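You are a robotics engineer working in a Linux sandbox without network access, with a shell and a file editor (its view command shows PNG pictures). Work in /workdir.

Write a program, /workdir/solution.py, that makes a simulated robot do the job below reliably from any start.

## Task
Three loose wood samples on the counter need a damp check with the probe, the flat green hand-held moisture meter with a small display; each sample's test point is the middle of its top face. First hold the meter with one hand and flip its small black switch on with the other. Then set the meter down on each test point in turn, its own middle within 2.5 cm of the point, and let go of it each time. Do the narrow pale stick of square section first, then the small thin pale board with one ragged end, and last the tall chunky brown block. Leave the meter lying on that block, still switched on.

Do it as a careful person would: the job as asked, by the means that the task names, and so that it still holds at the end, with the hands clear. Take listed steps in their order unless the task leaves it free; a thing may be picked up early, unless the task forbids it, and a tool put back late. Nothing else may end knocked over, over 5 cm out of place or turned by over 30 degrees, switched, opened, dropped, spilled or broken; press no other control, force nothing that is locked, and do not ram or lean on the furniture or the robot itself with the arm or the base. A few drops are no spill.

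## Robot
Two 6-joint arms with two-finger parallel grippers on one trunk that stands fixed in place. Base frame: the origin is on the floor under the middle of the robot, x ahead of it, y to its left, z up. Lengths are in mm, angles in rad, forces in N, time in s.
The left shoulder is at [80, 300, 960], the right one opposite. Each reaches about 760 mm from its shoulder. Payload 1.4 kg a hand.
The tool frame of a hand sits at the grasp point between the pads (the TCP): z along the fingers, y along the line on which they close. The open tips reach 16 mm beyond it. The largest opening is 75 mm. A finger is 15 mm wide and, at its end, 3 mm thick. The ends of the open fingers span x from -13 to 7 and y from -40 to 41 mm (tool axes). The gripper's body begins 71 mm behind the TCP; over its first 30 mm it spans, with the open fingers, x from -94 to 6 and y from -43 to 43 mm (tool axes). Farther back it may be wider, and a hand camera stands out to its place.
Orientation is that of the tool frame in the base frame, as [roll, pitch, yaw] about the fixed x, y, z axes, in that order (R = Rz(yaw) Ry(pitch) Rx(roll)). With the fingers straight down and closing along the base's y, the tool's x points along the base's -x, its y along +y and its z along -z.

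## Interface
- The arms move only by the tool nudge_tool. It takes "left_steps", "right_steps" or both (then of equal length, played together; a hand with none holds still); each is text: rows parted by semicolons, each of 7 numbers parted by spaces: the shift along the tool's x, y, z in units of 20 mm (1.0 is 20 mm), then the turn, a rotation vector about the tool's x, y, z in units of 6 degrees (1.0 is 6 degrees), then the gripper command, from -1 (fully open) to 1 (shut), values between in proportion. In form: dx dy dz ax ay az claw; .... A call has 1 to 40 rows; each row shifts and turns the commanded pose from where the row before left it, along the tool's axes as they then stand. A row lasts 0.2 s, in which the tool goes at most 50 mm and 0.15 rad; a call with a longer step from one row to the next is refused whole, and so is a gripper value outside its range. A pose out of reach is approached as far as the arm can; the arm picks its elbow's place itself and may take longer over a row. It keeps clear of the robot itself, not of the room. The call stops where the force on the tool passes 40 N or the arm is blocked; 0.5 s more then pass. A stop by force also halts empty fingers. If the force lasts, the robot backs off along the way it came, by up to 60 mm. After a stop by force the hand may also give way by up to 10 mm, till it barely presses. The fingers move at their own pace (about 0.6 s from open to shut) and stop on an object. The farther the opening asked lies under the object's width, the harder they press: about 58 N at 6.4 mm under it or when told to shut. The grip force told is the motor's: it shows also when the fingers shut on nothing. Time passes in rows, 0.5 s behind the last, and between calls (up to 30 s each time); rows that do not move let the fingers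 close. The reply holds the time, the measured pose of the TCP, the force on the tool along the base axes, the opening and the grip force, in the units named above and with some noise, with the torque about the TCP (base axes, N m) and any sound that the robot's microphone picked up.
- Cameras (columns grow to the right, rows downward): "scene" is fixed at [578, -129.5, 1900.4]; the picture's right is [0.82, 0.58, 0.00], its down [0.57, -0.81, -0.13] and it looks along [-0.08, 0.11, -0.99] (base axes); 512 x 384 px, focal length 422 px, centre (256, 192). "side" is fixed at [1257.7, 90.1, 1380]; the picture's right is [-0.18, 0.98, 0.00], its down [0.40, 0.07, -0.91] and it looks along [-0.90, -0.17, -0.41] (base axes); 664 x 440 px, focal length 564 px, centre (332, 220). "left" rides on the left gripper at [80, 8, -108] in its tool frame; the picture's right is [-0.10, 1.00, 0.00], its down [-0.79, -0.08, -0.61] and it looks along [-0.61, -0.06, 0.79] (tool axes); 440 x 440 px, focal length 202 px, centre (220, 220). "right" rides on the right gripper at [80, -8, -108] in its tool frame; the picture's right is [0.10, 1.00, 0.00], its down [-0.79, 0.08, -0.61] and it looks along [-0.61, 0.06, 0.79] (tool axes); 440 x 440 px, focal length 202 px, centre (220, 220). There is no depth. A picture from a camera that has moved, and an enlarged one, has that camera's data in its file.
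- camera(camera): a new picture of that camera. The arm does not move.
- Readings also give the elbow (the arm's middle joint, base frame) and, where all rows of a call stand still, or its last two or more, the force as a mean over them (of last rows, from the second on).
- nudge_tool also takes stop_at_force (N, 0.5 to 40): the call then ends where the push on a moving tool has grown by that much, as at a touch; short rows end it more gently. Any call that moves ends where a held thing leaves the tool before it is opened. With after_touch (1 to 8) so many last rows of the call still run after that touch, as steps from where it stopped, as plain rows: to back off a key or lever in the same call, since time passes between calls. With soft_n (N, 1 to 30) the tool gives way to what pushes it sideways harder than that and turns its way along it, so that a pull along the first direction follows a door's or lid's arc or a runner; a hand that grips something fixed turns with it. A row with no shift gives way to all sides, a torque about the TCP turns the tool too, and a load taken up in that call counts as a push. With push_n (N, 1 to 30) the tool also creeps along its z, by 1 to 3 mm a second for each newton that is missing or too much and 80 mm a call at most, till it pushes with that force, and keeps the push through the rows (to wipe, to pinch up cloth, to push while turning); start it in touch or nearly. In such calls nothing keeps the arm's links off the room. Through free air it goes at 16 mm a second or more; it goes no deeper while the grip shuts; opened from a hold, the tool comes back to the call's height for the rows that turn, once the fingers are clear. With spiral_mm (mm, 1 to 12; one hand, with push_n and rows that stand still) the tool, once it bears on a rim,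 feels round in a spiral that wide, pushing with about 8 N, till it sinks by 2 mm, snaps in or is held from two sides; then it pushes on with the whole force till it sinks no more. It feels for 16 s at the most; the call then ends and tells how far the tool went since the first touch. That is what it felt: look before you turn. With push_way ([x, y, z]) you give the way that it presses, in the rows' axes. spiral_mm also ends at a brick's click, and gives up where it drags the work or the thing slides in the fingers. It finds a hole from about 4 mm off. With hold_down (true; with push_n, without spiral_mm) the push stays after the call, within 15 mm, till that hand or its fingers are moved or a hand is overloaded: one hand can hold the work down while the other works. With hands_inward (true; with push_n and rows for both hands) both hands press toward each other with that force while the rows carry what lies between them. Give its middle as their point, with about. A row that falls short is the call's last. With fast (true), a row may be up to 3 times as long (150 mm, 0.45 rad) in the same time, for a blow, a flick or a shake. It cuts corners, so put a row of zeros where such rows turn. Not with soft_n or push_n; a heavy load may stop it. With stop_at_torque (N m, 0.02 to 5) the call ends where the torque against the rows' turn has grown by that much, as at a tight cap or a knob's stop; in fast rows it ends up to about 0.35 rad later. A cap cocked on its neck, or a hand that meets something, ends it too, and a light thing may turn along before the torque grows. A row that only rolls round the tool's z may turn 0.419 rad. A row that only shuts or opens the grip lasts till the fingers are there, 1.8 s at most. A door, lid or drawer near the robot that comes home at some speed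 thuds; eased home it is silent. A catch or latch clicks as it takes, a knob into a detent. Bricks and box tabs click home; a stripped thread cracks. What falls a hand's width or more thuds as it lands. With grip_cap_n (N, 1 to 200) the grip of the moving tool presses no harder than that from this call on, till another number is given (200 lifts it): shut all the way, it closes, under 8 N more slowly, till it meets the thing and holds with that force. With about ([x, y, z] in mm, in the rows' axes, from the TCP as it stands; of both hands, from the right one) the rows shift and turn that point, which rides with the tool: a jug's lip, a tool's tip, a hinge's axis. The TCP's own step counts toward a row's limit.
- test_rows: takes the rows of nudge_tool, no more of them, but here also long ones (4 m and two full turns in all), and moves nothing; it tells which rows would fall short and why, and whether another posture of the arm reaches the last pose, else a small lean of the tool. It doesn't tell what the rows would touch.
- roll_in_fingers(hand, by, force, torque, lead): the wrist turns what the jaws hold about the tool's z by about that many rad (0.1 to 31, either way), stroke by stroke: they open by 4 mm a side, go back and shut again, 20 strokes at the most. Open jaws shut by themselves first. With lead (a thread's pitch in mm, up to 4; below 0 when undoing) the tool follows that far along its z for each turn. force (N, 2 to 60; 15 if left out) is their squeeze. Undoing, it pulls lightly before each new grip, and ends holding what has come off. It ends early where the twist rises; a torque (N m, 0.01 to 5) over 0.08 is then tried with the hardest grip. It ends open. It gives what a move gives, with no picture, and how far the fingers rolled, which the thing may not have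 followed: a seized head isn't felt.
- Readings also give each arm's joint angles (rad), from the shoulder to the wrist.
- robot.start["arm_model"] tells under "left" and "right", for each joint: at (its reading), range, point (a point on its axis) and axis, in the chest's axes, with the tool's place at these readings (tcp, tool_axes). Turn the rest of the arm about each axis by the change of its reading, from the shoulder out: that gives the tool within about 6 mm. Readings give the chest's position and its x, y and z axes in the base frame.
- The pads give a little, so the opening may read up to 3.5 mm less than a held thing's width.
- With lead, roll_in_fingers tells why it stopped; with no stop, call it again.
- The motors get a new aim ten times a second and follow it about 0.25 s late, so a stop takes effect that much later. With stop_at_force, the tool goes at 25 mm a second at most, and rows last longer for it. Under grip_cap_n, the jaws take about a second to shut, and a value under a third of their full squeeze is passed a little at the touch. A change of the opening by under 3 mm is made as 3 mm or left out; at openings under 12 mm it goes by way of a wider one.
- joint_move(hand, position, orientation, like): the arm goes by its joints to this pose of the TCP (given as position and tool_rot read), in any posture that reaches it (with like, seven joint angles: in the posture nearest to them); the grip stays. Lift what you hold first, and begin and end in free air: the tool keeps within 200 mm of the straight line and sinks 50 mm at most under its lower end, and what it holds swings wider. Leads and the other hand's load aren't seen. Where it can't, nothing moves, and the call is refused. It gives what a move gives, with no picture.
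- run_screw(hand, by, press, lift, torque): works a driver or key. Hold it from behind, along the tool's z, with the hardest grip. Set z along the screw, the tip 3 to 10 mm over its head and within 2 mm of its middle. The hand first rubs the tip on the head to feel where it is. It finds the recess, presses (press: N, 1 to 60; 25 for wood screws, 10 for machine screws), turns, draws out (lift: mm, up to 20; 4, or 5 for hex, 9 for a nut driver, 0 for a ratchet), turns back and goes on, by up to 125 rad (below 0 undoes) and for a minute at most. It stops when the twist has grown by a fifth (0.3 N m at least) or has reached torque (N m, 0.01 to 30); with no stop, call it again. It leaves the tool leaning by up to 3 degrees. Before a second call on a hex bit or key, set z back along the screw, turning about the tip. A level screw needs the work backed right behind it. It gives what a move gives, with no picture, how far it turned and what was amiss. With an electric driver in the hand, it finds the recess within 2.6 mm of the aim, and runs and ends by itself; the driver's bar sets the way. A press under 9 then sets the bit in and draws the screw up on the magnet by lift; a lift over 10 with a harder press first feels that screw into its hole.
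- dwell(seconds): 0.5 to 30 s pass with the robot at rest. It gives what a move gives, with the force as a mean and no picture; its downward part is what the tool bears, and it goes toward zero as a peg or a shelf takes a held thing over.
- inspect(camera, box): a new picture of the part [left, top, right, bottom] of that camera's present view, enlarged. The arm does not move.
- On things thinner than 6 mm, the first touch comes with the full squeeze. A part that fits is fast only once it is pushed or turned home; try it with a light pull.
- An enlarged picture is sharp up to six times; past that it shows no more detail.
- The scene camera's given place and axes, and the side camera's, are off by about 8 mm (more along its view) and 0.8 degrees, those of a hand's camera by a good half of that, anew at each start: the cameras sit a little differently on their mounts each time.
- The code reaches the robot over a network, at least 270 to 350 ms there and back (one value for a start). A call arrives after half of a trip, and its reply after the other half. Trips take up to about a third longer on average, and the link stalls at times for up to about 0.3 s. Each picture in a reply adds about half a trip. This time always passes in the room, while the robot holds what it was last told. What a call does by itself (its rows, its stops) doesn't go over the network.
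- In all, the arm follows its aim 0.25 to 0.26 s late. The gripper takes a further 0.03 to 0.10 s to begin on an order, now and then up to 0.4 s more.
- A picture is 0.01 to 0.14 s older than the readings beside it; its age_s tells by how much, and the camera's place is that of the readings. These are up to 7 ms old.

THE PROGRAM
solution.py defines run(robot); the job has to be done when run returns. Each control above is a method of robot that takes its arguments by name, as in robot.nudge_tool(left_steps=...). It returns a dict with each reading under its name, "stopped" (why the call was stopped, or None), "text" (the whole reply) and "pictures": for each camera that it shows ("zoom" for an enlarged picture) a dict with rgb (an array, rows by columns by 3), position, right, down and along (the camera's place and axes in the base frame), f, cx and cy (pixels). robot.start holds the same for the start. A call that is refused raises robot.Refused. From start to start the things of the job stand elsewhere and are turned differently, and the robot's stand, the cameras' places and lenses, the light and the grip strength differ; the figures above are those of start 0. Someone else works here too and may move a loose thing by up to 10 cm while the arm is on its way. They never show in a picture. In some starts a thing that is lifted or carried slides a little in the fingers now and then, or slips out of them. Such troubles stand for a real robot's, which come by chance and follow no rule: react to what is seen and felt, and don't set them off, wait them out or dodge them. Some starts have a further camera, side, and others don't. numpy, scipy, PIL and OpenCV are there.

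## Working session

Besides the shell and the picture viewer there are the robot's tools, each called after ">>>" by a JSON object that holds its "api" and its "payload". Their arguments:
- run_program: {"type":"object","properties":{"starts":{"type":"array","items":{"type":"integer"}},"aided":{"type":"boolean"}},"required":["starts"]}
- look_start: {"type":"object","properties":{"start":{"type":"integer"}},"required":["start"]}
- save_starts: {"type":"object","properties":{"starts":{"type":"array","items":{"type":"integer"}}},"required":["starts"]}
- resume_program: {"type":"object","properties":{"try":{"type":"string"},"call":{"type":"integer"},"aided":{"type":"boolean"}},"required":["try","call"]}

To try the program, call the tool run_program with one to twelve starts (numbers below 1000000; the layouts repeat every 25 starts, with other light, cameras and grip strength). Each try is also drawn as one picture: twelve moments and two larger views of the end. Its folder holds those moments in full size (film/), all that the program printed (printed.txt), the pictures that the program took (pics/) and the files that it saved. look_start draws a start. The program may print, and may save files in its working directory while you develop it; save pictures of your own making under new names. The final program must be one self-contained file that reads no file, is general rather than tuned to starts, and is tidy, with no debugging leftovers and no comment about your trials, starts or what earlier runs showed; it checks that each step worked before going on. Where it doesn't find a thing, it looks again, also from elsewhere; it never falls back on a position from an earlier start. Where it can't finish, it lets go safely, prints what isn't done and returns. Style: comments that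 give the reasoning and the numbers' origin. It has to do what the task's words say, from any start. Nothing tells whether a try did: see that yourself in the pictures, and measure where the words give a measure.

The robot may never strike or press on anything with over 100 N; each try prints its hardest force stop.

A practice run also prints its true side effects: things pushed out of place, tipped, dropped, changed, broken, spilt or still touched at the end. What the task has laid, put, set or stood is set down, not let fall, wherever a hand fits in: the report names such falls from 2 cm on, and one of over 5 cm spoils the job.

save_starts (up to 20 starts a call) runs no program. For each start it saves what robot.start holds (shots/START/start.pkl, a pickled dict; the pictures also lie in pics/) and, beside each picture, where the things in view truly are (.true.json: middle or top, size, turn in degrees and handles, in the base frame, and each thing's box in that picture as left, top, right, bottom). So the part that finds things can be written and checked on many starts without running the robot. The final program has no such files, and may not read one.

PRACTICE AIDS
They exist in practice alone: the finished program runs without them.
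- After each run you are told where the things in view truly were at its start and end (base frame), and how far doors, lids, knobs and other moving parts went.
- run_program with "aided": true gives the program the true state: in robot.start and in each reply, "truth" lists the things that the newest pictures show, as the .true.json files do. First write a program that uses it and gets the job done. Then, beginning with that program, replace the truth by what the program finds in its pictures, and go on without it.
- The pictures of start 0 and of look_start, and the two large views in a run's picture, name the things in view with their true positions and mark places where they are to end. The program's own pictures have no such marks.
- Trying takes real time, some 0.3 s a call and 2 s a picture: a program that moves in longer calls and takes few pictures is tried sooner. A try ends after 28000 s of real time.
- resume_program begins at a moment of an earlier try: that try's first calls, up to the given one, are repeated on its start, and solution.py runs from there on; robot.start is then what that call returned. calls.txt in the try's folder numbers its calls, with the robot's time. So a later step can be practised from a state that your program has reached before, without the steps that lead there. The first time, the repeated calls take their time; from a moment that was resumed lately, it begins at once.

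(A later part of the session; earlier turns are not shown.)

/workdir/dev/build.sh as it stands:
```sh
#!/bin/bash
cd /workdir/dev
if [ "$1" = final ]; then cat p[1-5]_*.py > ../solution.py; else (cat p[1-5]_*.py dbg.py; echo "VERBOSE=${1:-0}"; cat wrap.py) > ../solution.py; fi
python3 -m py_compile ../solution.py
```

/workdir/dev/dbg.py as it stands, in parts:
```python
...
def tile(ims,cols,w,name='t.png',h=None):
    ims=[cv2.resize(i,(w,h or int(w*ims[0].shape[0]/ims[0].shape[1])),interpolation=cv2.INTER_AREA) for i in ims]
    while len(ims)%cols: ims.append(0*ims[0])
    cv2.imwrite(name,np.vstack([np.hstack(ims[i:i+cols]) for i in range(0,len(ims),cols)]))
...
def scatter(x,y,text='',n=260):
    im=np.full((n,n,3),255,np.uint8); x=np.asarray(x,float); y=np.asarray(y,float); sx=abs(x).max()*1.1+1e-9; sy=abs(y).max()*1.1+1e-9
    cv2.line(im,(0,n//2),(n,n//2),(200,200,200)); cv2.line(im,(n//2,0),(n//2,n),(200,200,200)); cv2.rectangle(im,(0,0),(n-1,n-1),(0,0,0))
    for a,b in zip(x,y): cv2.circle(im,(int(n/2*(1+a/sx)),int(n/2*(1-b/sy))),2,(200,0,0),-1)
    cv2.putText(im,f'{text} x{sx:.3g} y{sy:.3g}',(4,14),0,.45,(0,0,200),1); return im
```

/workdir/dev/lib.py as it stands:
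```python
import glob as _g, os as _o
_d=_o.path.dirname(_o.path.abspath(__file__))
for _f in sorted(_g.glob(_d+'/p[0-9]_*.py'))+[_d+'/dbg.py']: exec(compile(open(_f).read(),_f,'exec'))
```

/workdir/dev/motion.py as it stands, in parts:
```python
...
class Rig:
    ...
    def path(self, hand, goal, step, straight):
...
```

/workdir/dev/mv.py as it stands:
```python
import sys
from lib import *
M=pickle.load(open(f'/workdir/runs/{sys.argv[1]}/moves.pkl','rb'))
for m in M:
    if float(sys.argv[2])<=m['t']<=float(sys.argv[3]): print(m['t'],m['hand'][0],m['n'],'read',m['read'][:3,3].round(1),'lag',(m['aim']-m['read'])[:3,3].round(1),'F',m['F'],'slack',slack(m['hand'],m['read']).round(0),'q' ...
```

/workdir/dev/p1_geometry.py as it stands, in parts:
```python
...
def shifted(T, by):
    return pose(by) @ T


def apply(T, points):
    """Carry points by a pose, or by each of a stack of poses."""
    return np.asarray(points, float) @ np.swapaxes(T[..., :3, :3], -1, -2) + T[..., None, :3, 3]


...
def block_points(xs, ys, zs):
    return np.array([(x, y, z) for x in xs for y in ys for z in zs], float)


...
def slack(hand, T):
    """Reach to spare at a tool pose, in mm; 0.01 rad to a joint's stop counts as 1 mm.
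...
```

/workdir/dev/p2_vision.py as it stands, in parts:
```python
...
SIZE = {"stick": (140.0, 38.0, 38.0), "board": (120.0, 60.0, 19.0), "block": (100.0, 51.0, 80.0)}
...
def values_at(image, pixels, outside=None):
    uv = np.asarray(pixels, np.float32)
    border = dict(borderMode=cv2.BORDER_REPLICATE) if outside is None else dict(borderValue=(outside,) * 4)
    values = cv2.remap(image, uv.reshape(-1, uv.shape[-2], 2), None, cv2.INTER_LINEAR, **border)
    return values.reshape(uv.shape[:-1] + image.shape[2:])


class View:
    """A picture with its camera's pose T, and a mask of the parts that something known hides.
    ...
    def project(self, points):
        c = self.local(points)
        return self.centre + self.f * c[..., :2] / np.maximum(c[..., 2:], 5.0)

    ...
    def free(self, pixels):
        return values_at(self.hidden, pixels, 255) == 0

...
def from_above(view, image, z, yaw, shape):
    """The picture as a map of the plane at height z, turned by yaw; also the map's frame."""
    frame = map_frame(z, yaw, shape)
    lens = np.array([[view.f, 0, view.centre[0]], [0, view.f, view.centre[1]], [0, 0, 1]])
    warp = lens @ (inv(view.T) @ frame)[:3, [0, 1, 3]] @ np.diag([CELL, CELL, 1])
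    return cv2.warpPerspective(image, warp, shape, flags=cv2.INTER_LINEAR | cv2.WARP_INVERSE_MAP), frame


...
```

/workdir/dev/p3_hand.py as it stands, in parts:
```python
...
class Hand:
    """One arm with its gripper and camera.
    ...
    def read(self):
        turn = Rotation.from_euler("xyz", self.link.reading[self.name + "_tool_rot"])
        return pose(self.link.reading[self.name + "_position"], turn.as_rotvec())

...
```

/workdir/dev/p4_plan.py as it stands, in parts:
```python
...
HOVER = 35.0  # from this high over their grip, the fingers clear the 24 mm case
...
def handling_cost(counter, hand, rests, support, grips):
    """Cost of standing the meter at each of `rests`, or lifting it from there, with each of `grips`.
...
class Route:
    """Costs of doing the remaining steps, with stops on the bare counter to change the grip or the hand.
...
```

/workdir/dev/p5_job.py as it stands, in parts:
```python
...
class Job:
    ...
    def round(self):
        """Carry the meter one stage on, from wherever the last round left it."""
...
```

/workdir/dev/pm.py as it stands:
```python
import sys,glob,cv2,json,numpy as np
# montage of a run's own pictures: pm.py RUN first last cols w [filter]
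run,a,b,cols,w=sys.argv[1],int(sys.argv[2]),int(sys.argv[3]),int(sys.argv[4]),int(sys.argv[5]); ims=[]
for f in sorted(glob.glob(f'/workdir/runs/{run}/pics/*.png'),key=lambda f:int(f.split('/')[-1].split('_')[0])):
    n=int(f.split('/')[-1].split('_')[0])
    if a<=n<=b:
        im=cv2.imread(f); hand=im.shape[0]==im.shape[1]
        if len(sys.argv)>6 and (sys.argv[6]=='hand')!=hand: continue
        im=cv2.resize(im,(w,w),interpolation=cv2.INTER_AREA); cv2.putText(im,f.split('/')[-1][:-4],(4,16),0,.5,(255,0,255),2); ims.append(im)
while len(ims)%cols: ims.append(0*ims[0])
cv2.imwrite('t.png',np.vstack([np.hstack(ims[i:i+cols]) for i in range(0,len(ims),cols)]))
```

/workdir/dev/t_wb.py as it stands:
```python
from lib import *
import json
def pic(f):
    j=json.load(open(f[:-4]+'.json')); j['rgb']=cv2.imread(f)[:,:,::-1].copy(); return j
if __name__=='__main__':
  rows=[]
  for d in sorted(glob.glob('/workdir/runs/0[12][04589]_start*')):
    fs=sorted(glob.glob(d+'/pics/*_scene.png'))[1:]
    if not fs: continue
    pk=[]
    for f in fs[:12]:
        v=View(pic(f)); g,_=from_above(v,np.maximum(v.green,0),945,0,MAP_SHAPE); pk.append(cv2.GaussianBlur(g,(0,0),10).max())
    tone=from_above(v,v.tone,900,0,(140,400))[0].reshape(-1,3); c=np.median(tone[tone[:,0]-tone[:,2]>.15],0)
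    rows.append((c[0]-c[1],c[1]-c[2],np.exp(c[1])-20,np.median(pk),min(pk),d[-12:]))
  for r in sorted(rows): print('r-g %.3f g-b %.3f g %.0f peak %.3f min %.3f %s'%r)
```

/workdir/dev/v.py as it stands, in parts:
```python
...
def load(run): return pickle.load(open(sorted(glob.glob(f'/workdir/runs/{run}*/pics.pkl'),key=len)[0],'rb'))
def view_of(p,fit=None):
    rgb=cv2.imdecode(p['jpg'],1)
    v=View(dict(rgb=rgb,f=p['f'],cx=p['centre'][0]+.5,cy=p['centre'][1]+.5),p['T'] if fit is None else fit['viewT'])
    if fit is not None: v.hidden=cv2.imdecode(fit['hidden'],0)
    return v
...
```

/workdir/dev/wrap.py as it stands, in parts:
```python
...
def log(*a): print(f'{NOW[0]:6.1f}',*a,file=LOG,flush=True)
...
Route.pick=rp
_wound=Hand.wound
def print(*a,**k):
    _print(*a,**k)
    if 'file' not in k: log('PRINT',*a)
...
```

View /workdir/runs/020_start101/film.png

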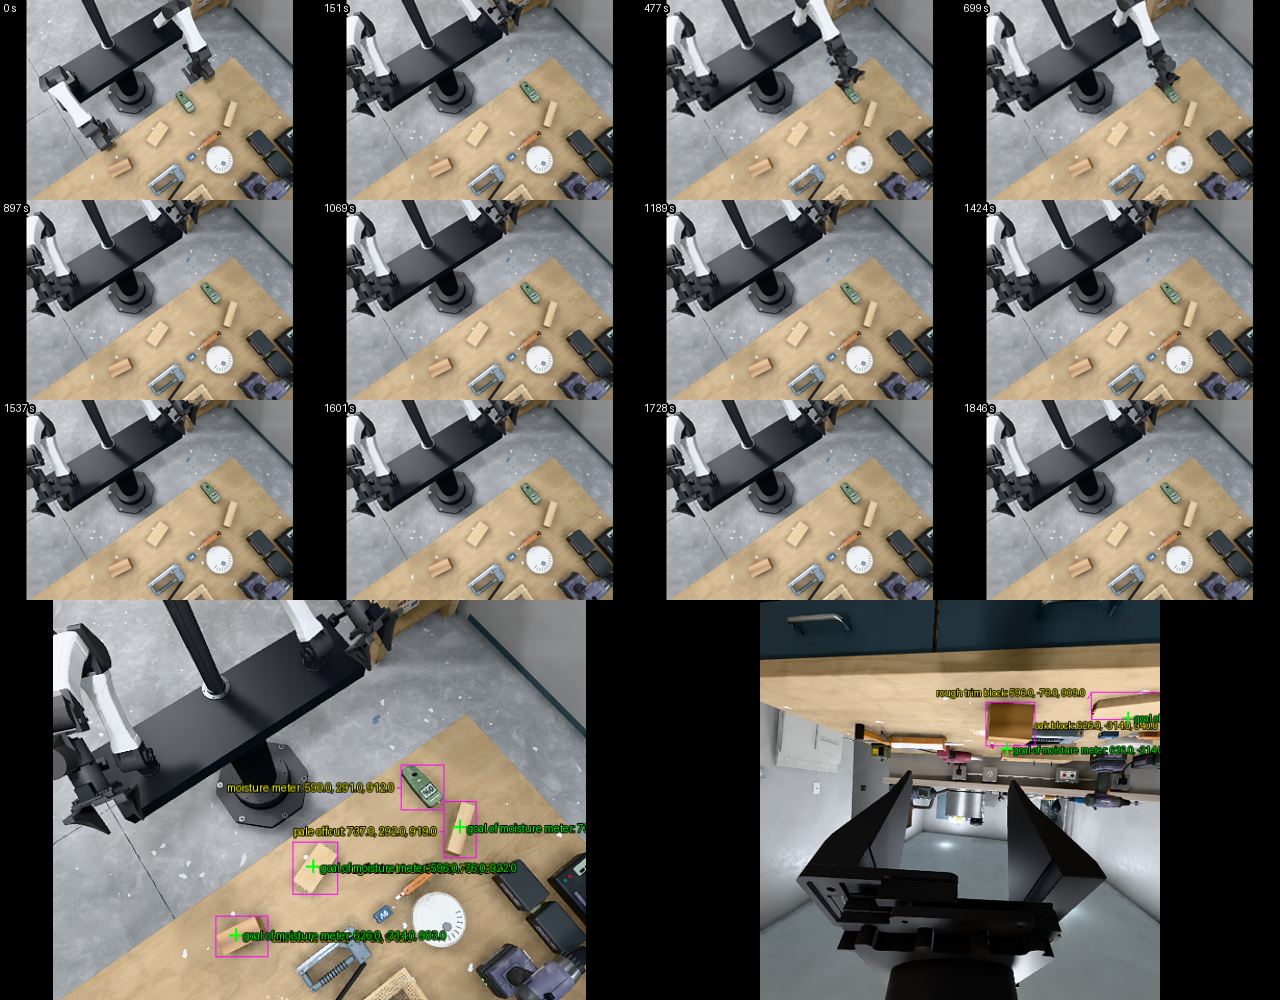

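```bash
cd /workdir/dev; python3 t_wb.py | tail -7; python3 - <<'EOF'
s=open('wrap.py').read()
if '_dest' not in s:
    s=s.replace("_wound=Hand.wound\n","""_dest=Route.destination
def rd(self,hand,direct):
    r=_dest(self,hand,direct)
    if self.step in SIZE:
        g=inv(hand.held)[None]; c=handling_cost(self.counter,hand,self.rests,self.step,g)[:,0]; k=np.argmin(c+self.from_rest)
        s=handling_cost(self.counter,hand,self.spots,None,g)[:,0]+self.from_spot
        log('   dest',r[1],'direct %.1f+%.1f'%(c[k],self.from_rest[k]),'slack',hand.slack(self.rests@g).max().round(),hand.slack(shifted(self.rests@g,(0,0,HOVER))).max().round(),'stop %.1f'%s.min(initial=1e9))
    return r
Route.destination=rd
ROUNDS=12
""")
    open('wrap.py','w').write(s)
EOF
./build.sh 0
```

```text
r-g 0.137 g-b 0.225 g 188 peak 0.082 min 0.076 s/014_start9
r-g 0.143 g-b 0.276 g 216 peak 0.076 min 0.067 /019_start19
r-g 0.144 g-b 0.232 g 162 peak 0.079 min 0.069 /018_start14
r-g 0.145 g-b 0.233 g 162 peak 0.070 min 0.001 /015_start14
r-g 0.147 g-b 0.282 g 214 peak 0.073 min 0.027 /018_start19
r-g 0.187 g-b 0.288 g 168 peak 0.063 min 0.042 /019_start26
r-g 0.213 g-b 0.286 g 170 peak 0.033 min 0.028 020_start108
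```

>>> {"api": "run_program", "payload": {"starts": [101,104,107], "aided": true}}

```text
start 101: the program ran to its end; ended at 672 s after 511 calls; force stops 0; side effects: none; picture: runs/021_start101/film.png
truly, at the start (base frame, mm): moisture meter middle [549.0, 146.0, 912.0], turned -90.0 degrees; meter switch middle [504.0, 146.0, 929.0], turned to -0.0 degrees (shut 0.0, open 50.0); pale offcut middle [737.0, 292.0, 919.0], turned 123.0 degrees; rough trim block middle [596.0, -76.0, 909.0], turned -71.0 degrees; oak block middle [626.0, -314.0, 940.0], turned 81.0 degrees; left bar drawer middle [723.0, 280.0, 760.0], slid to 0.0 (shut 0.0, open 360.0); middle bar drawer middle [723.0, -224.0, 760.0], slid to 0.0 (shut 0.0, open 360.0); pen switch middle [780.0, 173.0, 924.0], turned to -0.0 degrees (shut 0.0, open 50.0); voltage pen middle [781.0, 118.0, 910.0], turned -90.0 degrees; staple gun middle [807.0, -173.0, 912.0], turned -90.0 degrees
truly, at the end (base frame, mm): moisture meter middle [591.0, 266.0, 912.0], turned -90.0 degrees; meter switch middle [552.0, 266.0, 929.0], turned to 49.6 degrees (shut 0.0, open 50.0); pale offcut middle [737.0, 292.0, 919.0], turned 123.0 degrees; rough trim block middle [596.0, -76.0, 909.0], turned -71.0 degrees; oak block middle [626.0, -314.0, 940.0], turned 81.0 degrees
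truly, parts that move: meter switch turns from 0 (shut) to 50 (open) degrees: -0 at the start, -0 to 50 on the way, 49.6 at the end; left bar drawer slides from 0 (shut) to 360 (open) mm: 0 at the start, 0 to 0 on the way, 0 at the end; middle bar drawer slides from 0 (shut) to 360 (open) mm: 0 at the start, 0 to 0 on the way, 0 at the end; pen switch turns from 0 (shut) to 50 (open) degrees: -0 at the start, -0 to -0 on the way, -0 at the end; battery flap turns from 0 (shut) to 110 (open) degrees: -0 at the start, -0 to -0 on the way, -0 at the end; detector test button slides from 0 (shut) to 3 (open) mm: -0 at the start, -0 to -0 on the way, -0 at the end; pack release button turns from 0 (shut) to 18 (open) degrees: -0 at the start, -0 to -0 on the way, -0 at the end; staple lever turns from 0 (shut) to 18 (open) degrees: -0 at the start, -0 to -0 on the way, -0 at the end
Setback: the arm was stopped: stopped in row 3 (left hand): the held thing left the tool; the commanded pose is now the measured one
Setback: the meter is not in the hand
Setback: the arm was stopped: stopped in row 4 (left hand): the held thing left the tool; the commanded pose is now the measured one
Setback: the meter is not in the hand
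Setback: the meter is not in the hand
Not done: testing the stick, testing the board, testing the block

start 104: the program ran to its end; ended at 516 s after 384 calls; force stops 0; side effects: none; picture: runs/021_start104/film.png
truly, at the start (base frame, mm): moisture meter middle [606.0, 17.0, 912.0], turned -90.0 degrees; meter switch middle [561.0, 17.0, 929.0], turned to -0.0 degrees (shut 0.0, open 50.0); pale offcut middle [543.0, 199.0, 919.0], turned 113.0 degrees; rough trim block middle [527.0, -140.0, 909.0], turned 81.0 degrees; oak block middle [591.0, -258.0, 940.0], turned 177.0 degrees; middle bar drawer middle [723.0, -324.0, 760.0], slid to 0.0 (shut 0.0, open 360.0); left bar drawer middle [723.0, 181.0, 760.0], slid to 0.0 (shut 0.0, open 360.0); staple gun middle [807.0, -273.0, 912.0], turned -90.0 degrees; nine volt battery middle [790.0, -107.0, 908.0], turned -90.0 degrees; pen switch middle [780.0, 73.0, 924.0], turned to -0.0 degrees (shut 0.0, open 50.0)
truly, at the end (base frame, mm): moisture meter middle [592.0, -264.0, 992.0], turned -89.0 degrees; meter switch middle [554.0, -265.0, 1009.0], turned to 50.0 degrees (shut 0.0, open 50.0); pale offcut middle [543.0, 199.0, 919.0], turned 113.0 degrees; rough trim block middle [527.0, -140.0, 909.0], turned 81.0 degrees; oak block middle [591.0, -258.0, 940.0], turned 177.0 degrees
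truly, parts that move: meter switch turns from 0 (shut) to 50 (open) degrees: -0 at the start, -0 to 50 on the way, 50 at the end; middle bar drawer slides from 0 (shut) to 360 (open) mm: 0 at the start, 0 to 0 on the way, 0 at the end; left bar drawer slides from 0 (shut) to 360 (open) mm: 0 at the start, 0 to 0 on the way, 0 at the end; pen switch turns from 0 (shut) to 50 (open) degrees: -0 at the start, -0 to -0 on the way, -0 at the end; battery flap turns from 0 (shut) to 110 (open) degrees: -0 at the start, -0 to -0 on the way, -0 at the end; detector test button slides from 0 (shut) to 3 (open) mm: -0 at the start, -0 to -0 on the way, -0 at the end; pack release button turns from 0 (shut) to 18 (open) degrees: -0 at the start, -0 to -0 on the way, -0 at the end; staple lever turns from 0 (shut) to 18 (open) degrees: -0 at the start, -0 to -0 on the way, -0 at the end
Setback: the board is not where it was
Setback: not in sight: the board
Setback: not in sight: the board
Done: the meter is on, has lain on the stick and the board, and lies on the block.
stick stick at [-6. -1.  0.] tilt 0 sw 50.0; board board at [-2.  5.  0.] tilt 0 sw 50.0; block block at [-1.  6.  0.] tilt 0 sw 50.0

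start 107: the program ran to its end; ended at 276 s after 214 calls; force stops 0; side effects: none; picture: runs/021_start107/film.png
truly, at the start (base frame, mm): moisture meter middle [479.0, 176.0, 912.0], turned -90.0 degrees; meter switch middle [434.0, 176.0, 929.0], turned to -0.0 degrees (shut 0.0, open 50.0); pale offcut middle [516.0, 332.0, 919.0], turned -84.0 degrees; rough trim block middle [518.0, 46.0, 909.0], turned 56.0 degrees; oak block middle [538.0, -289.0, 940.0], turned 66.0 degrees; middle bar drawer middle [573.0, -224.0, 760.0], slid to 0.0 (shut 0.0, open 360.0); left bar drawer middle [573.0, 280.0, 760.0], slid to 0.0 (shut 0.0, open 360.0); pen switch middle [630.0, 173.0, 924.0], turned to -0.0 degrees (shut 0.0, open 50.0); voltage pen middle [631.0, 118.0, 910.0], turned -90.0 degrees; staple gun middle [657.0, -173.0, 912.0], turned -90.0 degrees; nine volt battery middle [640.0, -7.0, 908.0], turned -90.0 degrees; battery flap middle [695.0, 100.0, 935.0], turned to -0.0 degrees (shut 0.0, open 110.0); staple lever middle [721.0, -178.0, 912.0], turned to -0.0 degrees (shut 0.0, open 18.0); pack release button middle [729.0, 315.0, 911.0], turned to -0.0 degrees (shut 0.0, open 18.0)
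truly, at the end (base frame, mm): moisture meter middle [545.0, -288.0, 992.0], turned -84.0 degrees; meter switch middle [507.0, -292.0, 1009.0], turned to 50.0 degrees (shut 0.0, open 50.0); pale offcut middle [516.0, 332.0, 919.0], turned -84.0 degrees; rough trim block middle [518.0, 46.0, 909.0], turned 56.0 degrees; oak block middle [538.0, -289.0, 940.0], turned 66.0 degrees; pen switch middle [630.0, 173.0, 924.0], turned to -0.0 degrees (shut 0.0, open 50.0); left bar drawer middle [573.0, 280.0, 760.0], slid to 0.0 (shut 0.0, open 360.0); voltage pen middle [631.0, 118.0, 910.0], turned -90.0 degrees; staple gun middle [657.0, -173.0, 912.0], turned -90.0 degrees
truly, parts that move: meter switch turns from 0 (shut) to 50 (open) degrees: -0 at the start, -0 to 50 on the way, 50 at the end; middle bar drawer slides from 0 (shut) to 360 (open) mm: 0 at the start, 0 to 0 on the way, 0 at the end; left bar drawer slides from 0 (shut) to 360 (open) mm: 0 at the start, 0 to 0 on the way, 0 at the end; pen switch turns from 0 (shut) to 50 (open) degrees: -0 at the start, -0 to -0 on the way, -0 at the end; battery flap turns from 0 (shut) to 110 (open) degrees: -0 at the start, -0 to -0 on the way, -0 at the end; staple lever turns from 0 (shut) to 18 (open) degrees: -0 at the start, -0 to -0 on the way, -0 at the end; pack release button turns from 0 (shut) to 18 (open) degrees: -0 at the start, -0 to -0 on the way, -0 at the end; detector test button slides from 0 (shut) to 3 (open) mm: -0 at the start, -0 to -0 on the way, -0 at the end
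Done: the meter is on, has lain on the stick and the board, and lies on the block.
stick stick at [-3.  1.  0.] tilt 0 sw 50.0; board board at [-10.   1.   0.] tilt 0 sw 50.0; block block at [-7. -0.  0.] tilt 0 sw 50.0
```

```bash
cd /workdir/runs; grep -E "dest|route|held|err |PRINT" 021_start101/log.txt | cut -c1-150 | tail -32; echo; grep -nE -B3 -A12 "board is not where" 021_start104/log.txt | cut -c1-130; grep -E "sample board" 021_start104/log.txt | tail -22 | cut -c1-70 | tr '\n' ';'
```

```text
 441.3    route right inf 20 10
 441.3    route left 16.8 -42 50
 450.6    route left 21.6 -42 50
 466.8   held left [-30.6   0.   15.1   0.  130.5   0. ] skew [-0.4  2.1  4.6] shift [-0.7  3.6 -3.3] w 49.8
 466.8    dest None direct inf+1000.0 slack 9.0 -5.0 stop 41.2
 500.5   err stick [5. 5. 0.] board [6. 6. 0.] block [7. 6. 0.] meter [6. 4. 0.]
 500.5    route left 18.4 -42 50
 500.5    route right inf 20 10
 500.5    route left 18.4 -42 50
 509.6    route left 21.7 -42 50
 527.8   held left [-34.8   0.   13.9   0.  130.9   0. ] skew [-0.7  2.   4.4] shift [-0.4  4.4 -3.1] w 49.6
 527.8    dest None direct inf+1000.0 slack 11.0 -3.0 stop 41.2
 558.6   err stick [5. 5. 0.] board [6. 6. 0.] block [7. 6. 0.] meter [5. 4. 0.]
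 558.6    route left 19.0 -42 50
 558.6    route right inf 20 10
 558.6    route left 19.0 -42 50
 567.7    route left 21.4 -42 50
 584.0   held left [-34.1   0.   15.9   0.  130.4   0. ] skew [-0.8  1.5  4.4] shift [-0.4  5.9 -2.8] w 49.8
 584.0    dest None direct inf+1000.0 slack 10.0 -3.0 stop 41.0
 593.2    !! {} stopped in row 4 (left hand): the held thing left the tool; the commanded pose is now the measured one
 593.2 PRINT Setback: the arm was stopped: stopped in row 4 (left hand): the held thing left the tool; the commanded pose is now the measured one
 595.8 PRINT Setback: the meter is not in the hand
 598.5 PRINT Setback: the meter is not in the hand
 598.5    dest None direct inf+1000.0 slack 18.0 4.0 stop 27.4
 616.1   err stick [5. 5. 0.] board [6. 6. 0.] block [7. 7. 0.] meter [5. 4. 0.]
 616.1    route left 19.0 -42 50
 616.1    route right inf 20 10
 616.1    route left 19.0 -42 50
 625.2    route left 22.4 -42 50
 640.0   held left [-29.6   0.   16.1   0.  129.9   0. ] skew [-1.2  1.6  3.9] shift [-0.4  5.2 -2.8] w 49.6
 640.0    dest None direct inf+1000.0 slack 8.0 -5.0 stop 41.7
 672.3 PRINT Not done: testing the stick, testing the board, testing the block

278- 358.4      sample stick agree 0.89 shown 1.00 off 13
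279- 358.4    fit 124 scene board 0.43 [ 0.6  0.2  0.3 -0.  -0.1  0.5] 
280- 358.4      sample board agree 0.43 shown 0.46 off 10
281: 358.4 PRINT Setback: the board is not where it was
282- 358.4 look_out right
283- 358.4    fit 126 scene board 0.42 [ 0.6  0.4  0.2  0.  -0.2  0.7] 
284- 358.4      sample board agree 0.42 shown 0.46 off 10
285- 358.4    fit 127 scene board 0.32 [ -1.6  -9.5 -24.6   1.2  -0.4  -1.9] 
286- 358.4      sample board agree 0.32 shown 1.00 off 325
287- 358.4    fit 128 scene board 0.34 [ -4.1   3.  -13.3  -0.3  -0.1   4.1] 
288- 358.4      sample board agree 0.34 shown 1.00 off 299
289- 358.4    fit 129 scene board 0.16 [-1.1 -4.2  5.2 -0.1 -0.  -0.3] 
290- 358.4      sample board agree 0.16 shown 1.00 off 358
291- 366.6    fit 131 scene board 0.41 [ 0.6  0.3  0.2  0.  -0.2  0.6] 
292- 366.6      sample board agree 0.41 shown 0.46 off 10
293- 366.6    fit 132 scene board 0.34 [  4.   -8.1 -21.6   1.   -0.   -2.3] 
 378.7      sample board agree 0.43 shown 0.46 off 10; 378.7      sample board agree 0.38 shown 1.00 off 323; 378.7      sample board agree 0.34 shown 1.00 off 299; 378.7      sample board agree 0.16 shown 1.00 off 361; 378.7      sample board agree 0.41 shown 0.46 off 10; 378.7      sample board agree 0.35 shown 1.00 off 323; 378.7      sample board agree 0.37 shown 1.00 off 299; 378.7      sample board agree 0.18 shown 1.00 off 361; 388.5      sample board agree 0.42 shown 0.46 off 10; 388.5      sample board agree 0.35 shown 1.00 off 323; 388.5      sample board agree 0.34 shown 1.00 off 299; 388.5      sample board agree 0.18 shown 1.00 off 361; 394.6      sample board agree 0.40 shown 0.46 off 10; 394.6      sample board agree 0.35 shown 1.00 off 323; 394.6      sample board agree 0.15 shown 1.00 off 361; 394.6      sample board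 agree 0.34 shown 1.00 off 299; 400.6      sample board agree 0.43 shown 0.46 off 10; 400.6      sample board agree 0.35 shown 1.00 off 323; 400.6      sample board agree 0.35 shown 1.00 off 299; 400.6      sample board agree 0.18 shown 1.00 off 361; 442.9      sample board agree 0.73 shown 1.00 off 10; 512.0      sample board agree 0.72 shown 1.00 off 10;
```

```bash
cd /workdir/dev
grep -E "fit [0-9]+ left meter" ../runs/021_start101/log.txt | awk '$1>505 && $1<530' | cut -c1-90; python3 mv.py 021_start101 512 528 | cut -c1-120; awk '{printf "%s%s ", substr($4,1,1), ($4=="camera"?"["$1":"$2"]":"")}' ../runs/020_start107/calls.txt | tr -d ' '; python3 v.py 021_start104 124,126,131,136 4 400
```

```text
 509.6    fit 178 left meter 0.72 [ 7.2 -1.9 -3.5 -0.3  0.2 -1. ] 
 514.4    fit 182 left meter 0.86 [ 0.2 -0.2  1.5  0.1  0.3  0. ] 
 518.2    fit 183 left meter 0.92 [ 0.2  1.   0.7  0.  -0.2 -0. ] 
 520.5    fit 184 left meter 0.64 [ 1.8  1.7 -0.5  0.   0.2  0.5] 
 522.5    fit 185 left meter 0.73 [-0.7 -0.5  1.2  0.1 -0.4  0.2] 
 525.0    fit 186 left meter 0.72 [-3.1 -0.2  0.   0.1  0.4  0.1] 
 527.8    fit 187 left meter 0.79 [-4.  -0.1  2.9  0.6 -0.7 -0.1] 
514.4 l 4 read [554.1 262.7 953.4] lag [-3.3  0.2 -6.4] F [0.1, 0.9, 2.6] slack 120.0 q 
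516.0 l 1 read [549.7 263.  952.5] lag [ 0.4  1.2 10.6] F [0.7, 0.3, -4.0] slack 121.0 q 
517.1 l 1 read [553.5 263.1 957.6] lag [0.8 1.5 9.6] F [0.8, -0.2, -1.8] slack 121.0 q 
518.2 l 1 read [553.  263.8 956.3] lag [-4.2  1.6 -3.3] F [4.0, -1.0, 0.5] slack 121.0 q 
520.5 l 4 read [549.6 265.5 934.1] lag [-2.1  0.7 -6.8] F [-4.1, 0.5, 0.9] slack 114.0 q 
522.5 l 3 read [553.  264.6 919.7] lag [-1.6  1.8 -6.8] F [-0.5, -0.1, 2.2] slack 114.0 q 
525.0 l 2 read [553.  264.9 919.6] lag [-1.6  1.5 -6.7] F [-2.5, -0.5, 2.3] slack 114.0 q 
527.8 l 7 read [547.9 265.5 949.9] lag [ 5.5  0.7 18. ] F [0.3, -0.2, -4.5] slack 123.0 q 
nninninnc[9:14.6]iiiic[14:19.7]niiiininninnninnninnnnc[37:56.0]iiiic[42:59.1]niiiininininininininniiiniininninninnininnnninnniiiniiiiinniinnnnnnnnnnnc[115:167.1]iiiic[120:170.3]niiiinininninninniniiiiniiiiiniiiiiniinnnnnnnnnnnc[170:230.2]iiiic[175:233.4]niiinininninnninnnnnniniiiiniiiiiniiiidinnnnnidinnnnnnnnnnnnnnnnc[240:314.0]iiiic[245:317.2]niiinininininnnnniniiiiniiiiiniiiiiniinnnnnnnnnnnnnnnnnc[301:391.7]iiiic[306:395.0]
```

View /workdir/dev/t.png

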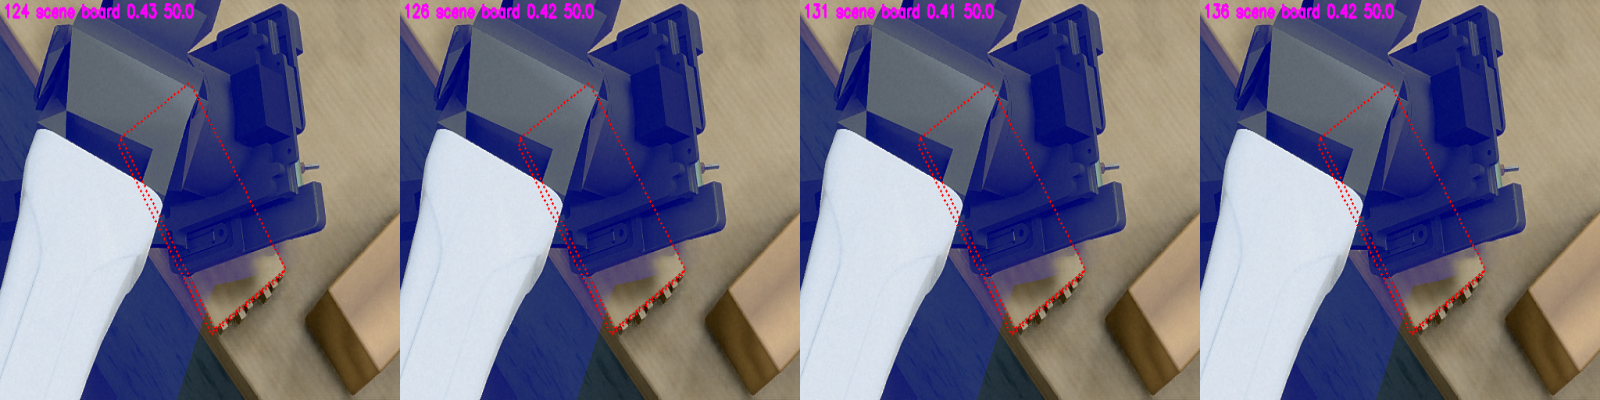

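```bash
cd /workdir/dev; sed -n 14,37p ../runs/020_start107/calls.txt | tr '\n' ';'; python3 pm.py 020_start107 18 48 4 330 | head; for f in ../runs/020_start107/pics/0{2,3}*_zoom.json; do echo $(basename $f) $(cat $f | tr -d ' \n' | cut -c1-120); done
```

```text
14 19.7 s camera;15 25.1 s nudge_tool;16 25.4 s inspect;17 27.3 s inspect;18 27.9 s inspect;19 28.4 s inspect;20 31.4 s nudge_tool;21 31.7 s inspect;22 33.4 s nudge_tool;23 34.4 s nudge_tool;24 34.8 s inspect;25 36.7 s nudge_tool;26 37.7 s nudge_tool;27 38.7 s nudge_tool;28 39.0 s inspect;29 40.7 s nudge_tool;30 42.1 s nudge_tool;31 43.6 s nudge_tool;32 43.9 s inspect;33 45.6 s nudge_tool;34 47.2 s nudge_tool;35 51.5 s nudge_tool;36 55.7 s nudge_tool;37 56.0 s camera;020_zoom.json {"position":[449.0,94.3,1969.4],"right":[-0.996,0.0896,0.0],"down":[0.0886,0.9839,-0.1554],"along":[-0.0139,-0.1548,-0.9
021_zoom.json {"position":[449.0,94.3,1969.4],"right":[-0.996,0.0896,0.0],"down":[0.0886,0.9839,-0.1554],"along":[-0.0139,-0.1548,-0.9
022_zoom.json {"position":[449.0,94.3,1969.4],"right":[-0.996,0.0896,0.0],"down":[0.0886,0.9839,-0.1554],"along":[-0.0139,-0.1548,-0.9
025_zoom.json {"position":[387.6,225.6,1009.2],"right":[0.1464,0.9497,-0.2768],"down":[0.498,0.171,0.8502],"along":[0.8547,-0.2624,-0.
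028_zoom.json {"position":[384.1,218.8,991.8],"right":[0.1472,0.9516,-0.2701],"down":[0.4496,0.1789,0.8751],"along":[0.8811,-0.2502,-0
033_zoom.json {"position":[385.0,209.2,979.6],"right":[0.1421,0.9582,-0.2486],"down":[0.439,0.164,0.8834],"along":[0.8872,-0.2346,-0.3
038_zoom.json {"position":[384.8,206.4,973.8],"right":[0.1405,0.9636,-0.2277],"down":[0.4442,0.1442,0.8842],"along":[0.8848,-0.2255,-0
```

View /workdir/dev/t.png

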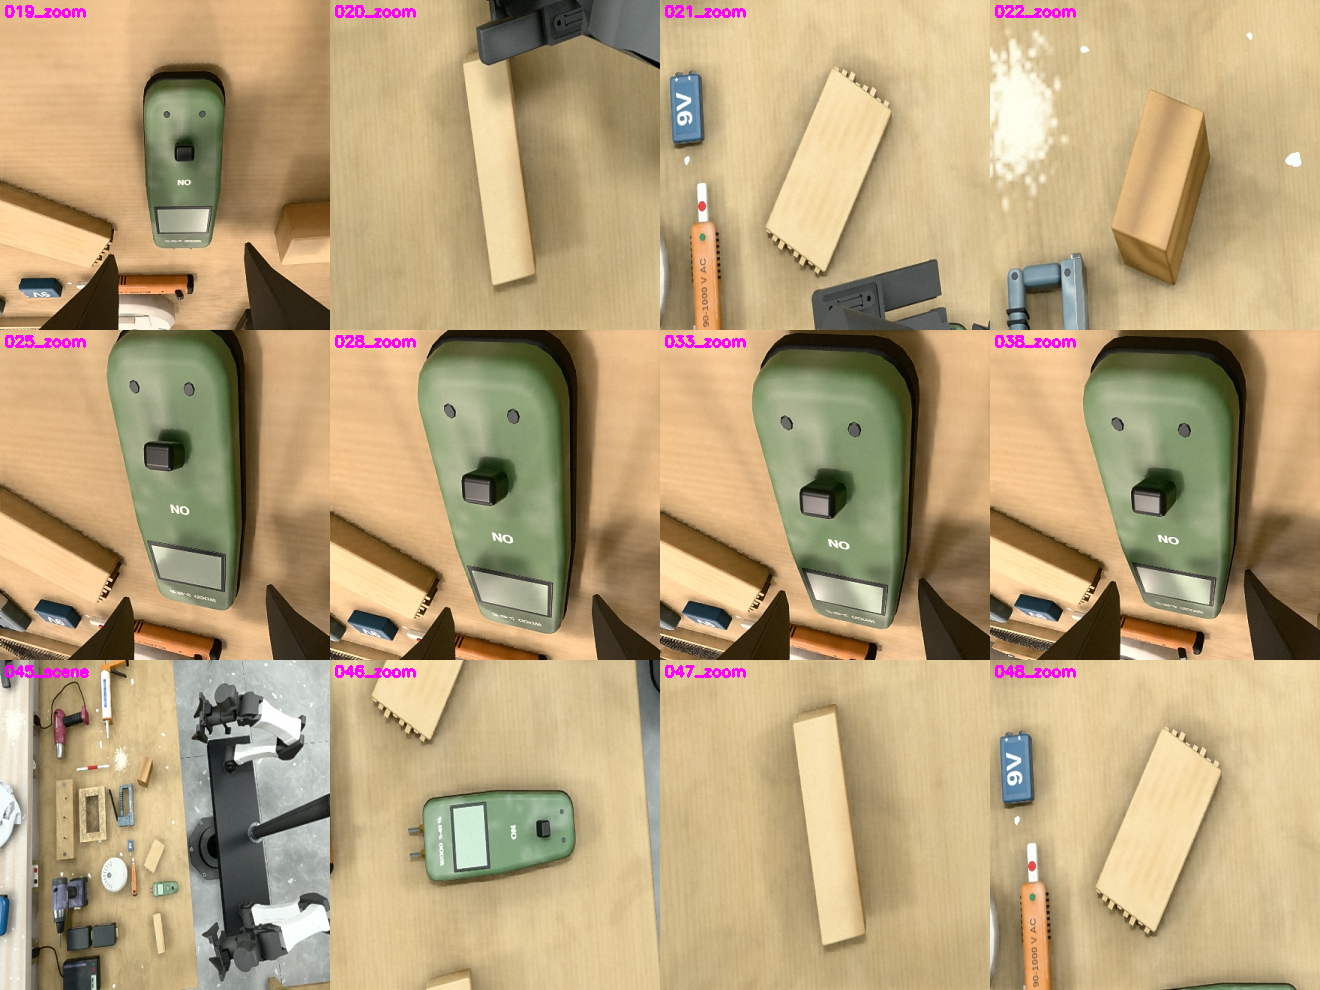

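```bash
cd /workdir/dev; cat > t_wb2.py <<'EOF'
from v import *
from t_wb import pic
def wood(v):
    tone=from_above(v,v.tone,900,0,(140,400))[0].reshape(-1,3)
    ahead=from_above(v,np.ones(v.green.shape,np.float32),900,0,(140,400))[0].ravel()>.99
    warm=tone[:,0]-tone[:,2]
    k=warm>0.15
    k2=warm>np.percentile(warm[k],75)-0.1
    return np.median(tone[k],0),np.median(tone[k2],0),k.mean()
if __name__=='__main__':
  R=[]
  for d in sorted(glob.glob('/workdir/runs/01[4589]_start*')+glob.glob('/workdir/runs/02[01]_start*')):
    try: P=pickle.load(open(d+'/pics.pkl','rb'))
    except: P=[]
    for cam in ('scene','left','right'):
        c,c2,share=wood(View(pic(f'{d}/pics/000_{cam}.png'))); m=[]
        for p in P:
            if p['cam']==cam and p['fits'] and p['fits'][0]['kind']=='meter' and len(m)<8:
                f=max(p['fits'],key=lambda f:f['agree'])
                if f['agree']>.7 and f['doubt'][1]!=2:
                    v=view_of(p,f); px=v.project(apply(f['T'],block_points(range(-62,0,6),(-14,-11,11,14),(24,))))[None]
                    m.append(np.median(values_at(v.tone,px)[0],0))
        m=np.median(m,0) if m else np.full(3,np.nan)
        R.append((d[-12:],cam,c[0]-c[1],c[1]-c[2],c2[0]-c2[1],c2[1]-c2[2],share,m[1]-m[0],m[1]-m[2]))
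  for cam in ('scene','hand'):
    A=np.array([r[2:] for r in R if (r[1]=='scene')==(cam=='scene')]); print(cam,len(A),'mean',np.nanmean(A,0).round(3),'sd',np.nanstd(A,0).round(3),'min',np.nanmin(A,0),'max',np.nanmax(A,0))
    k=np.isfinite(A[:,5]); 
    for a,b in ((0,5),(2,5),(1,6),(3,6)): 
        c=np.polyfit(A[k,a],A[k,b],1); print('  ',a,b,'slope',c,'resid',np.std(A[k,b]-np.polyval(c,A[k,a])).round(3),'sd',np.std(A[k,b]).round(3))
  for r in sorted(R,key=lambda r:-r[2])[:8]: print(r[0],r[1],np.round(r[2:],3))
EOF
python3 t_wb2.py
```

```text
scene 51 mean [0.11 0.24 0.11 0.24 0.81 0.19 0.19] sd [0.03 0.03 0.03 0.03 0.13 0.05 0.05] min [0.06 0.17 0.06 0.17 0.47 0.05 0.07] max [0.21 0.29 0.21 0.29 0.95 0.33 0.3 ]
   0 5 slope [-1.35  0.34] resid 0.039 sd 0.051
   2 5 slope [-1.35  0.34] resid 0.039 sd 0.051
   1 6 slope [ 1.07 -0.06] resid 0.042 sd 0.052
   3 6 slope [ 1.07 -0.06] resid 0.042 sd 0.052
hand 102 mean [0.14 0.32 0.16 0.39 0.27 0.22 0.28] sd [0.08 0.14 0.09 0.17 0.09 0.1  0.11] min [-0.04  0.12 -0.12  0.12  0.04 -0.01  0.08] max [0.33 0.75 0.34 0.78 0.53 0.46 0.54]
   0 5 slope [0.1  0.21] resid 0.098 sd 0.098
   2 5 slope [0.26 0.18] resid 0.095 sd 0.098
   1 6 slope [0.38 0.16] resid 0.097 sd 0.108
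   3 6 slope [0.08 0.25] resid 0.107 sd 0.108
020_start103 right [0.33 0.69 0.34 0.71 0.28  nan  nan]
s/014_start7 right [0.32 0.42 0.17 0.29 0.38 0.24 0.43]
020_start108 right [0.3  0.61 0.17 0.27 0.43  nan  nan]
020_start105 right [0.3  0.75 0.3  0.69 0.4   nan  nan]
s/014_start3 right [0.3  0.67 0.31 0.73 0.26 0.25 0.44]
s/014_start5 right [0.29 0.62 0.32 0.7  0.33 0.26 0.39]
s/015_start5 right [0.29 0.62 0.32 0.7  0.33 0.24 0.38]
020_start106 right [0.29 0.69 0.29 0.69 0.29  nan  nan]
```

```bash
cd /workdir/dev; cat > t_wb3.py <<'EOF'
from v import *
R=[]
for d in sorted(glob.glob('/workdir/runs/01[4589]_start*')+glob.glob('/workdir/runs/021_start*')):
    P=pickle.load(open(d+'/pics.pkl','rb'))
    for cam in ('scene','left','right'):
        m=[]
        for p in P:
            if p['cam']==cam and p['fits'] and p['fits'][0]['kind']=='meter':
                f=max(p['fits'],key=lambda f:f['agree'])
                if f['agree']>.6: m.append((p,f))
        for p,f in m[::max(1,len(m)//8)]:
            v=view_of(p,f); 
            eye=apply(inv(f['T']),[v.T[:3,3]])[0]
            if abs(eye[1])>70 and cam!='scene': continue
            px=v.project(apply(f['T'],block_points(range(-62,0,6),(-14,-11,11,14),(24,))))[None]
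            if v.free(px).mean()<.7: continue
            t=np.median(values_at(v.tone,px)[0],0); a=v.tone[::4,::4].reshape(-1,3); k=(a[:,0]-a[:,2]>.1)&(a[:,0]>a[:,1])&(a[:,1]>np.log(90))
            w=np.median(a[k]-a[k,1:2],0) if k.any() else np.zeros(3)
            R.append((d[-12:],cam,w[0],-w[2],k.mean(),t[1]-t[0],t[1]-t[2],f['agree'],np.exp(t[1])-20))
ims=[]
for cam in ('scene','hand'):
    A=np.array([r[2:] for r in R if (r[1]=='scene')==(cam=='scene')]); print(cam,len(A),'mean',A.mean(0).round(3),'sd',A.std(0).round(3),'min',A.min(0),'max',A.max(0))
    for a,b in ((0,3),(1,4),(0,5),(3,5)): 
        c=np.polyfit(A[:,a],A[:,b],1); print('  ',a,b,'slope',c,'resid',np.std(A[:,b]-np.polyval(c,A[:,a])).round(3),'sd',np.std(A[:,b]).round(3)); ims.append(scatter(A[:,a],A[:,b],f'{cam} {a} {b}',330))
tile(ims,4,330)
EOF
python3 t_wb3.py; python3 - <<'EOF'
import sys; sys.path.insert(0,'/workdir/dev')
from t_wb import *
for f in ('020_start107/pics/019_zoom','020_start107/pics/025_zoom','020_start107/pics/046_zoom','020_start108/pics/260_zoom'):
    v=View(pic(f'/workdir/runs/{f}.png')); a=v.tone[::4,::4].reshape(-1,3); k=(a[:,0]-a[:,2]>.1)&(a[:,0]>a[:,1])&(a[:,1]>np.log(90)); print(f,np.median(a[k]-a[k,1:2],0),np.percentile(v.green[v.green>0.01],[10,50,90]))
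EOF
```

```text
scene 245 mean [  0.11   0.23   0.77   0.19   0.2    0.91 157.07] sd [ 0.02  0.03  0.1   0.04  0.05  0.06 21.21] min [ 0.06  0.16  0.39  0.09  0.1   0.65 57.16] max [  0.2    0.32   0.9    0.35   0.46   0.95 210.08]
   0 3 slope [-1.02  0.3 ] resid 0.028 sd 0.037
   1 4 slope [ 1.34 -0.12] resid 0.024 sd 0.046
   0 5 slope [-0.17  0.92] resid 0.055 sd 0.055
   3 5 slope [-0.56  1.01] resid 0.051 sd 0.055
hand 564 mean [  0.11   0.23   0.43   0.16   0.17   0.78 107.24] sd [ 0.04  0.05  0.15  0.07  0.09  0.09 27.66] min [ 0.02  0.13  0.11  0.   -0.01  0.6  32.14] max [  0.29   0.66   0.82   0.39   0.53   0.96 200.04]
   0 3 slope [-0.73  0.24] resid 0.06 sd 0.065
   1 4 slope [ 0.77 -0.01] resid 0.081 sd 0.089
   0 5 slope [-0.61  0.84] resid 0.082 sd 0.085
   3 5 slope [0.56 0.68] resid 0.076 sd 0.085
020_start107/pics/019_zoom [ 0.19  0.   -0.28] [0.02 0.08 0.11]
020_start107/pics/025_zoom [ 0.19  0.   -0.28] [0.02 0.08 0.12]
020_start107/pics/046_zoom [ 0.1   0.   -0.25] [0.02 0.11 0.17]
020_start108/pics/260_zoom [ 0.21  0.   -0.28] [0.02 0.05 0.09]
```

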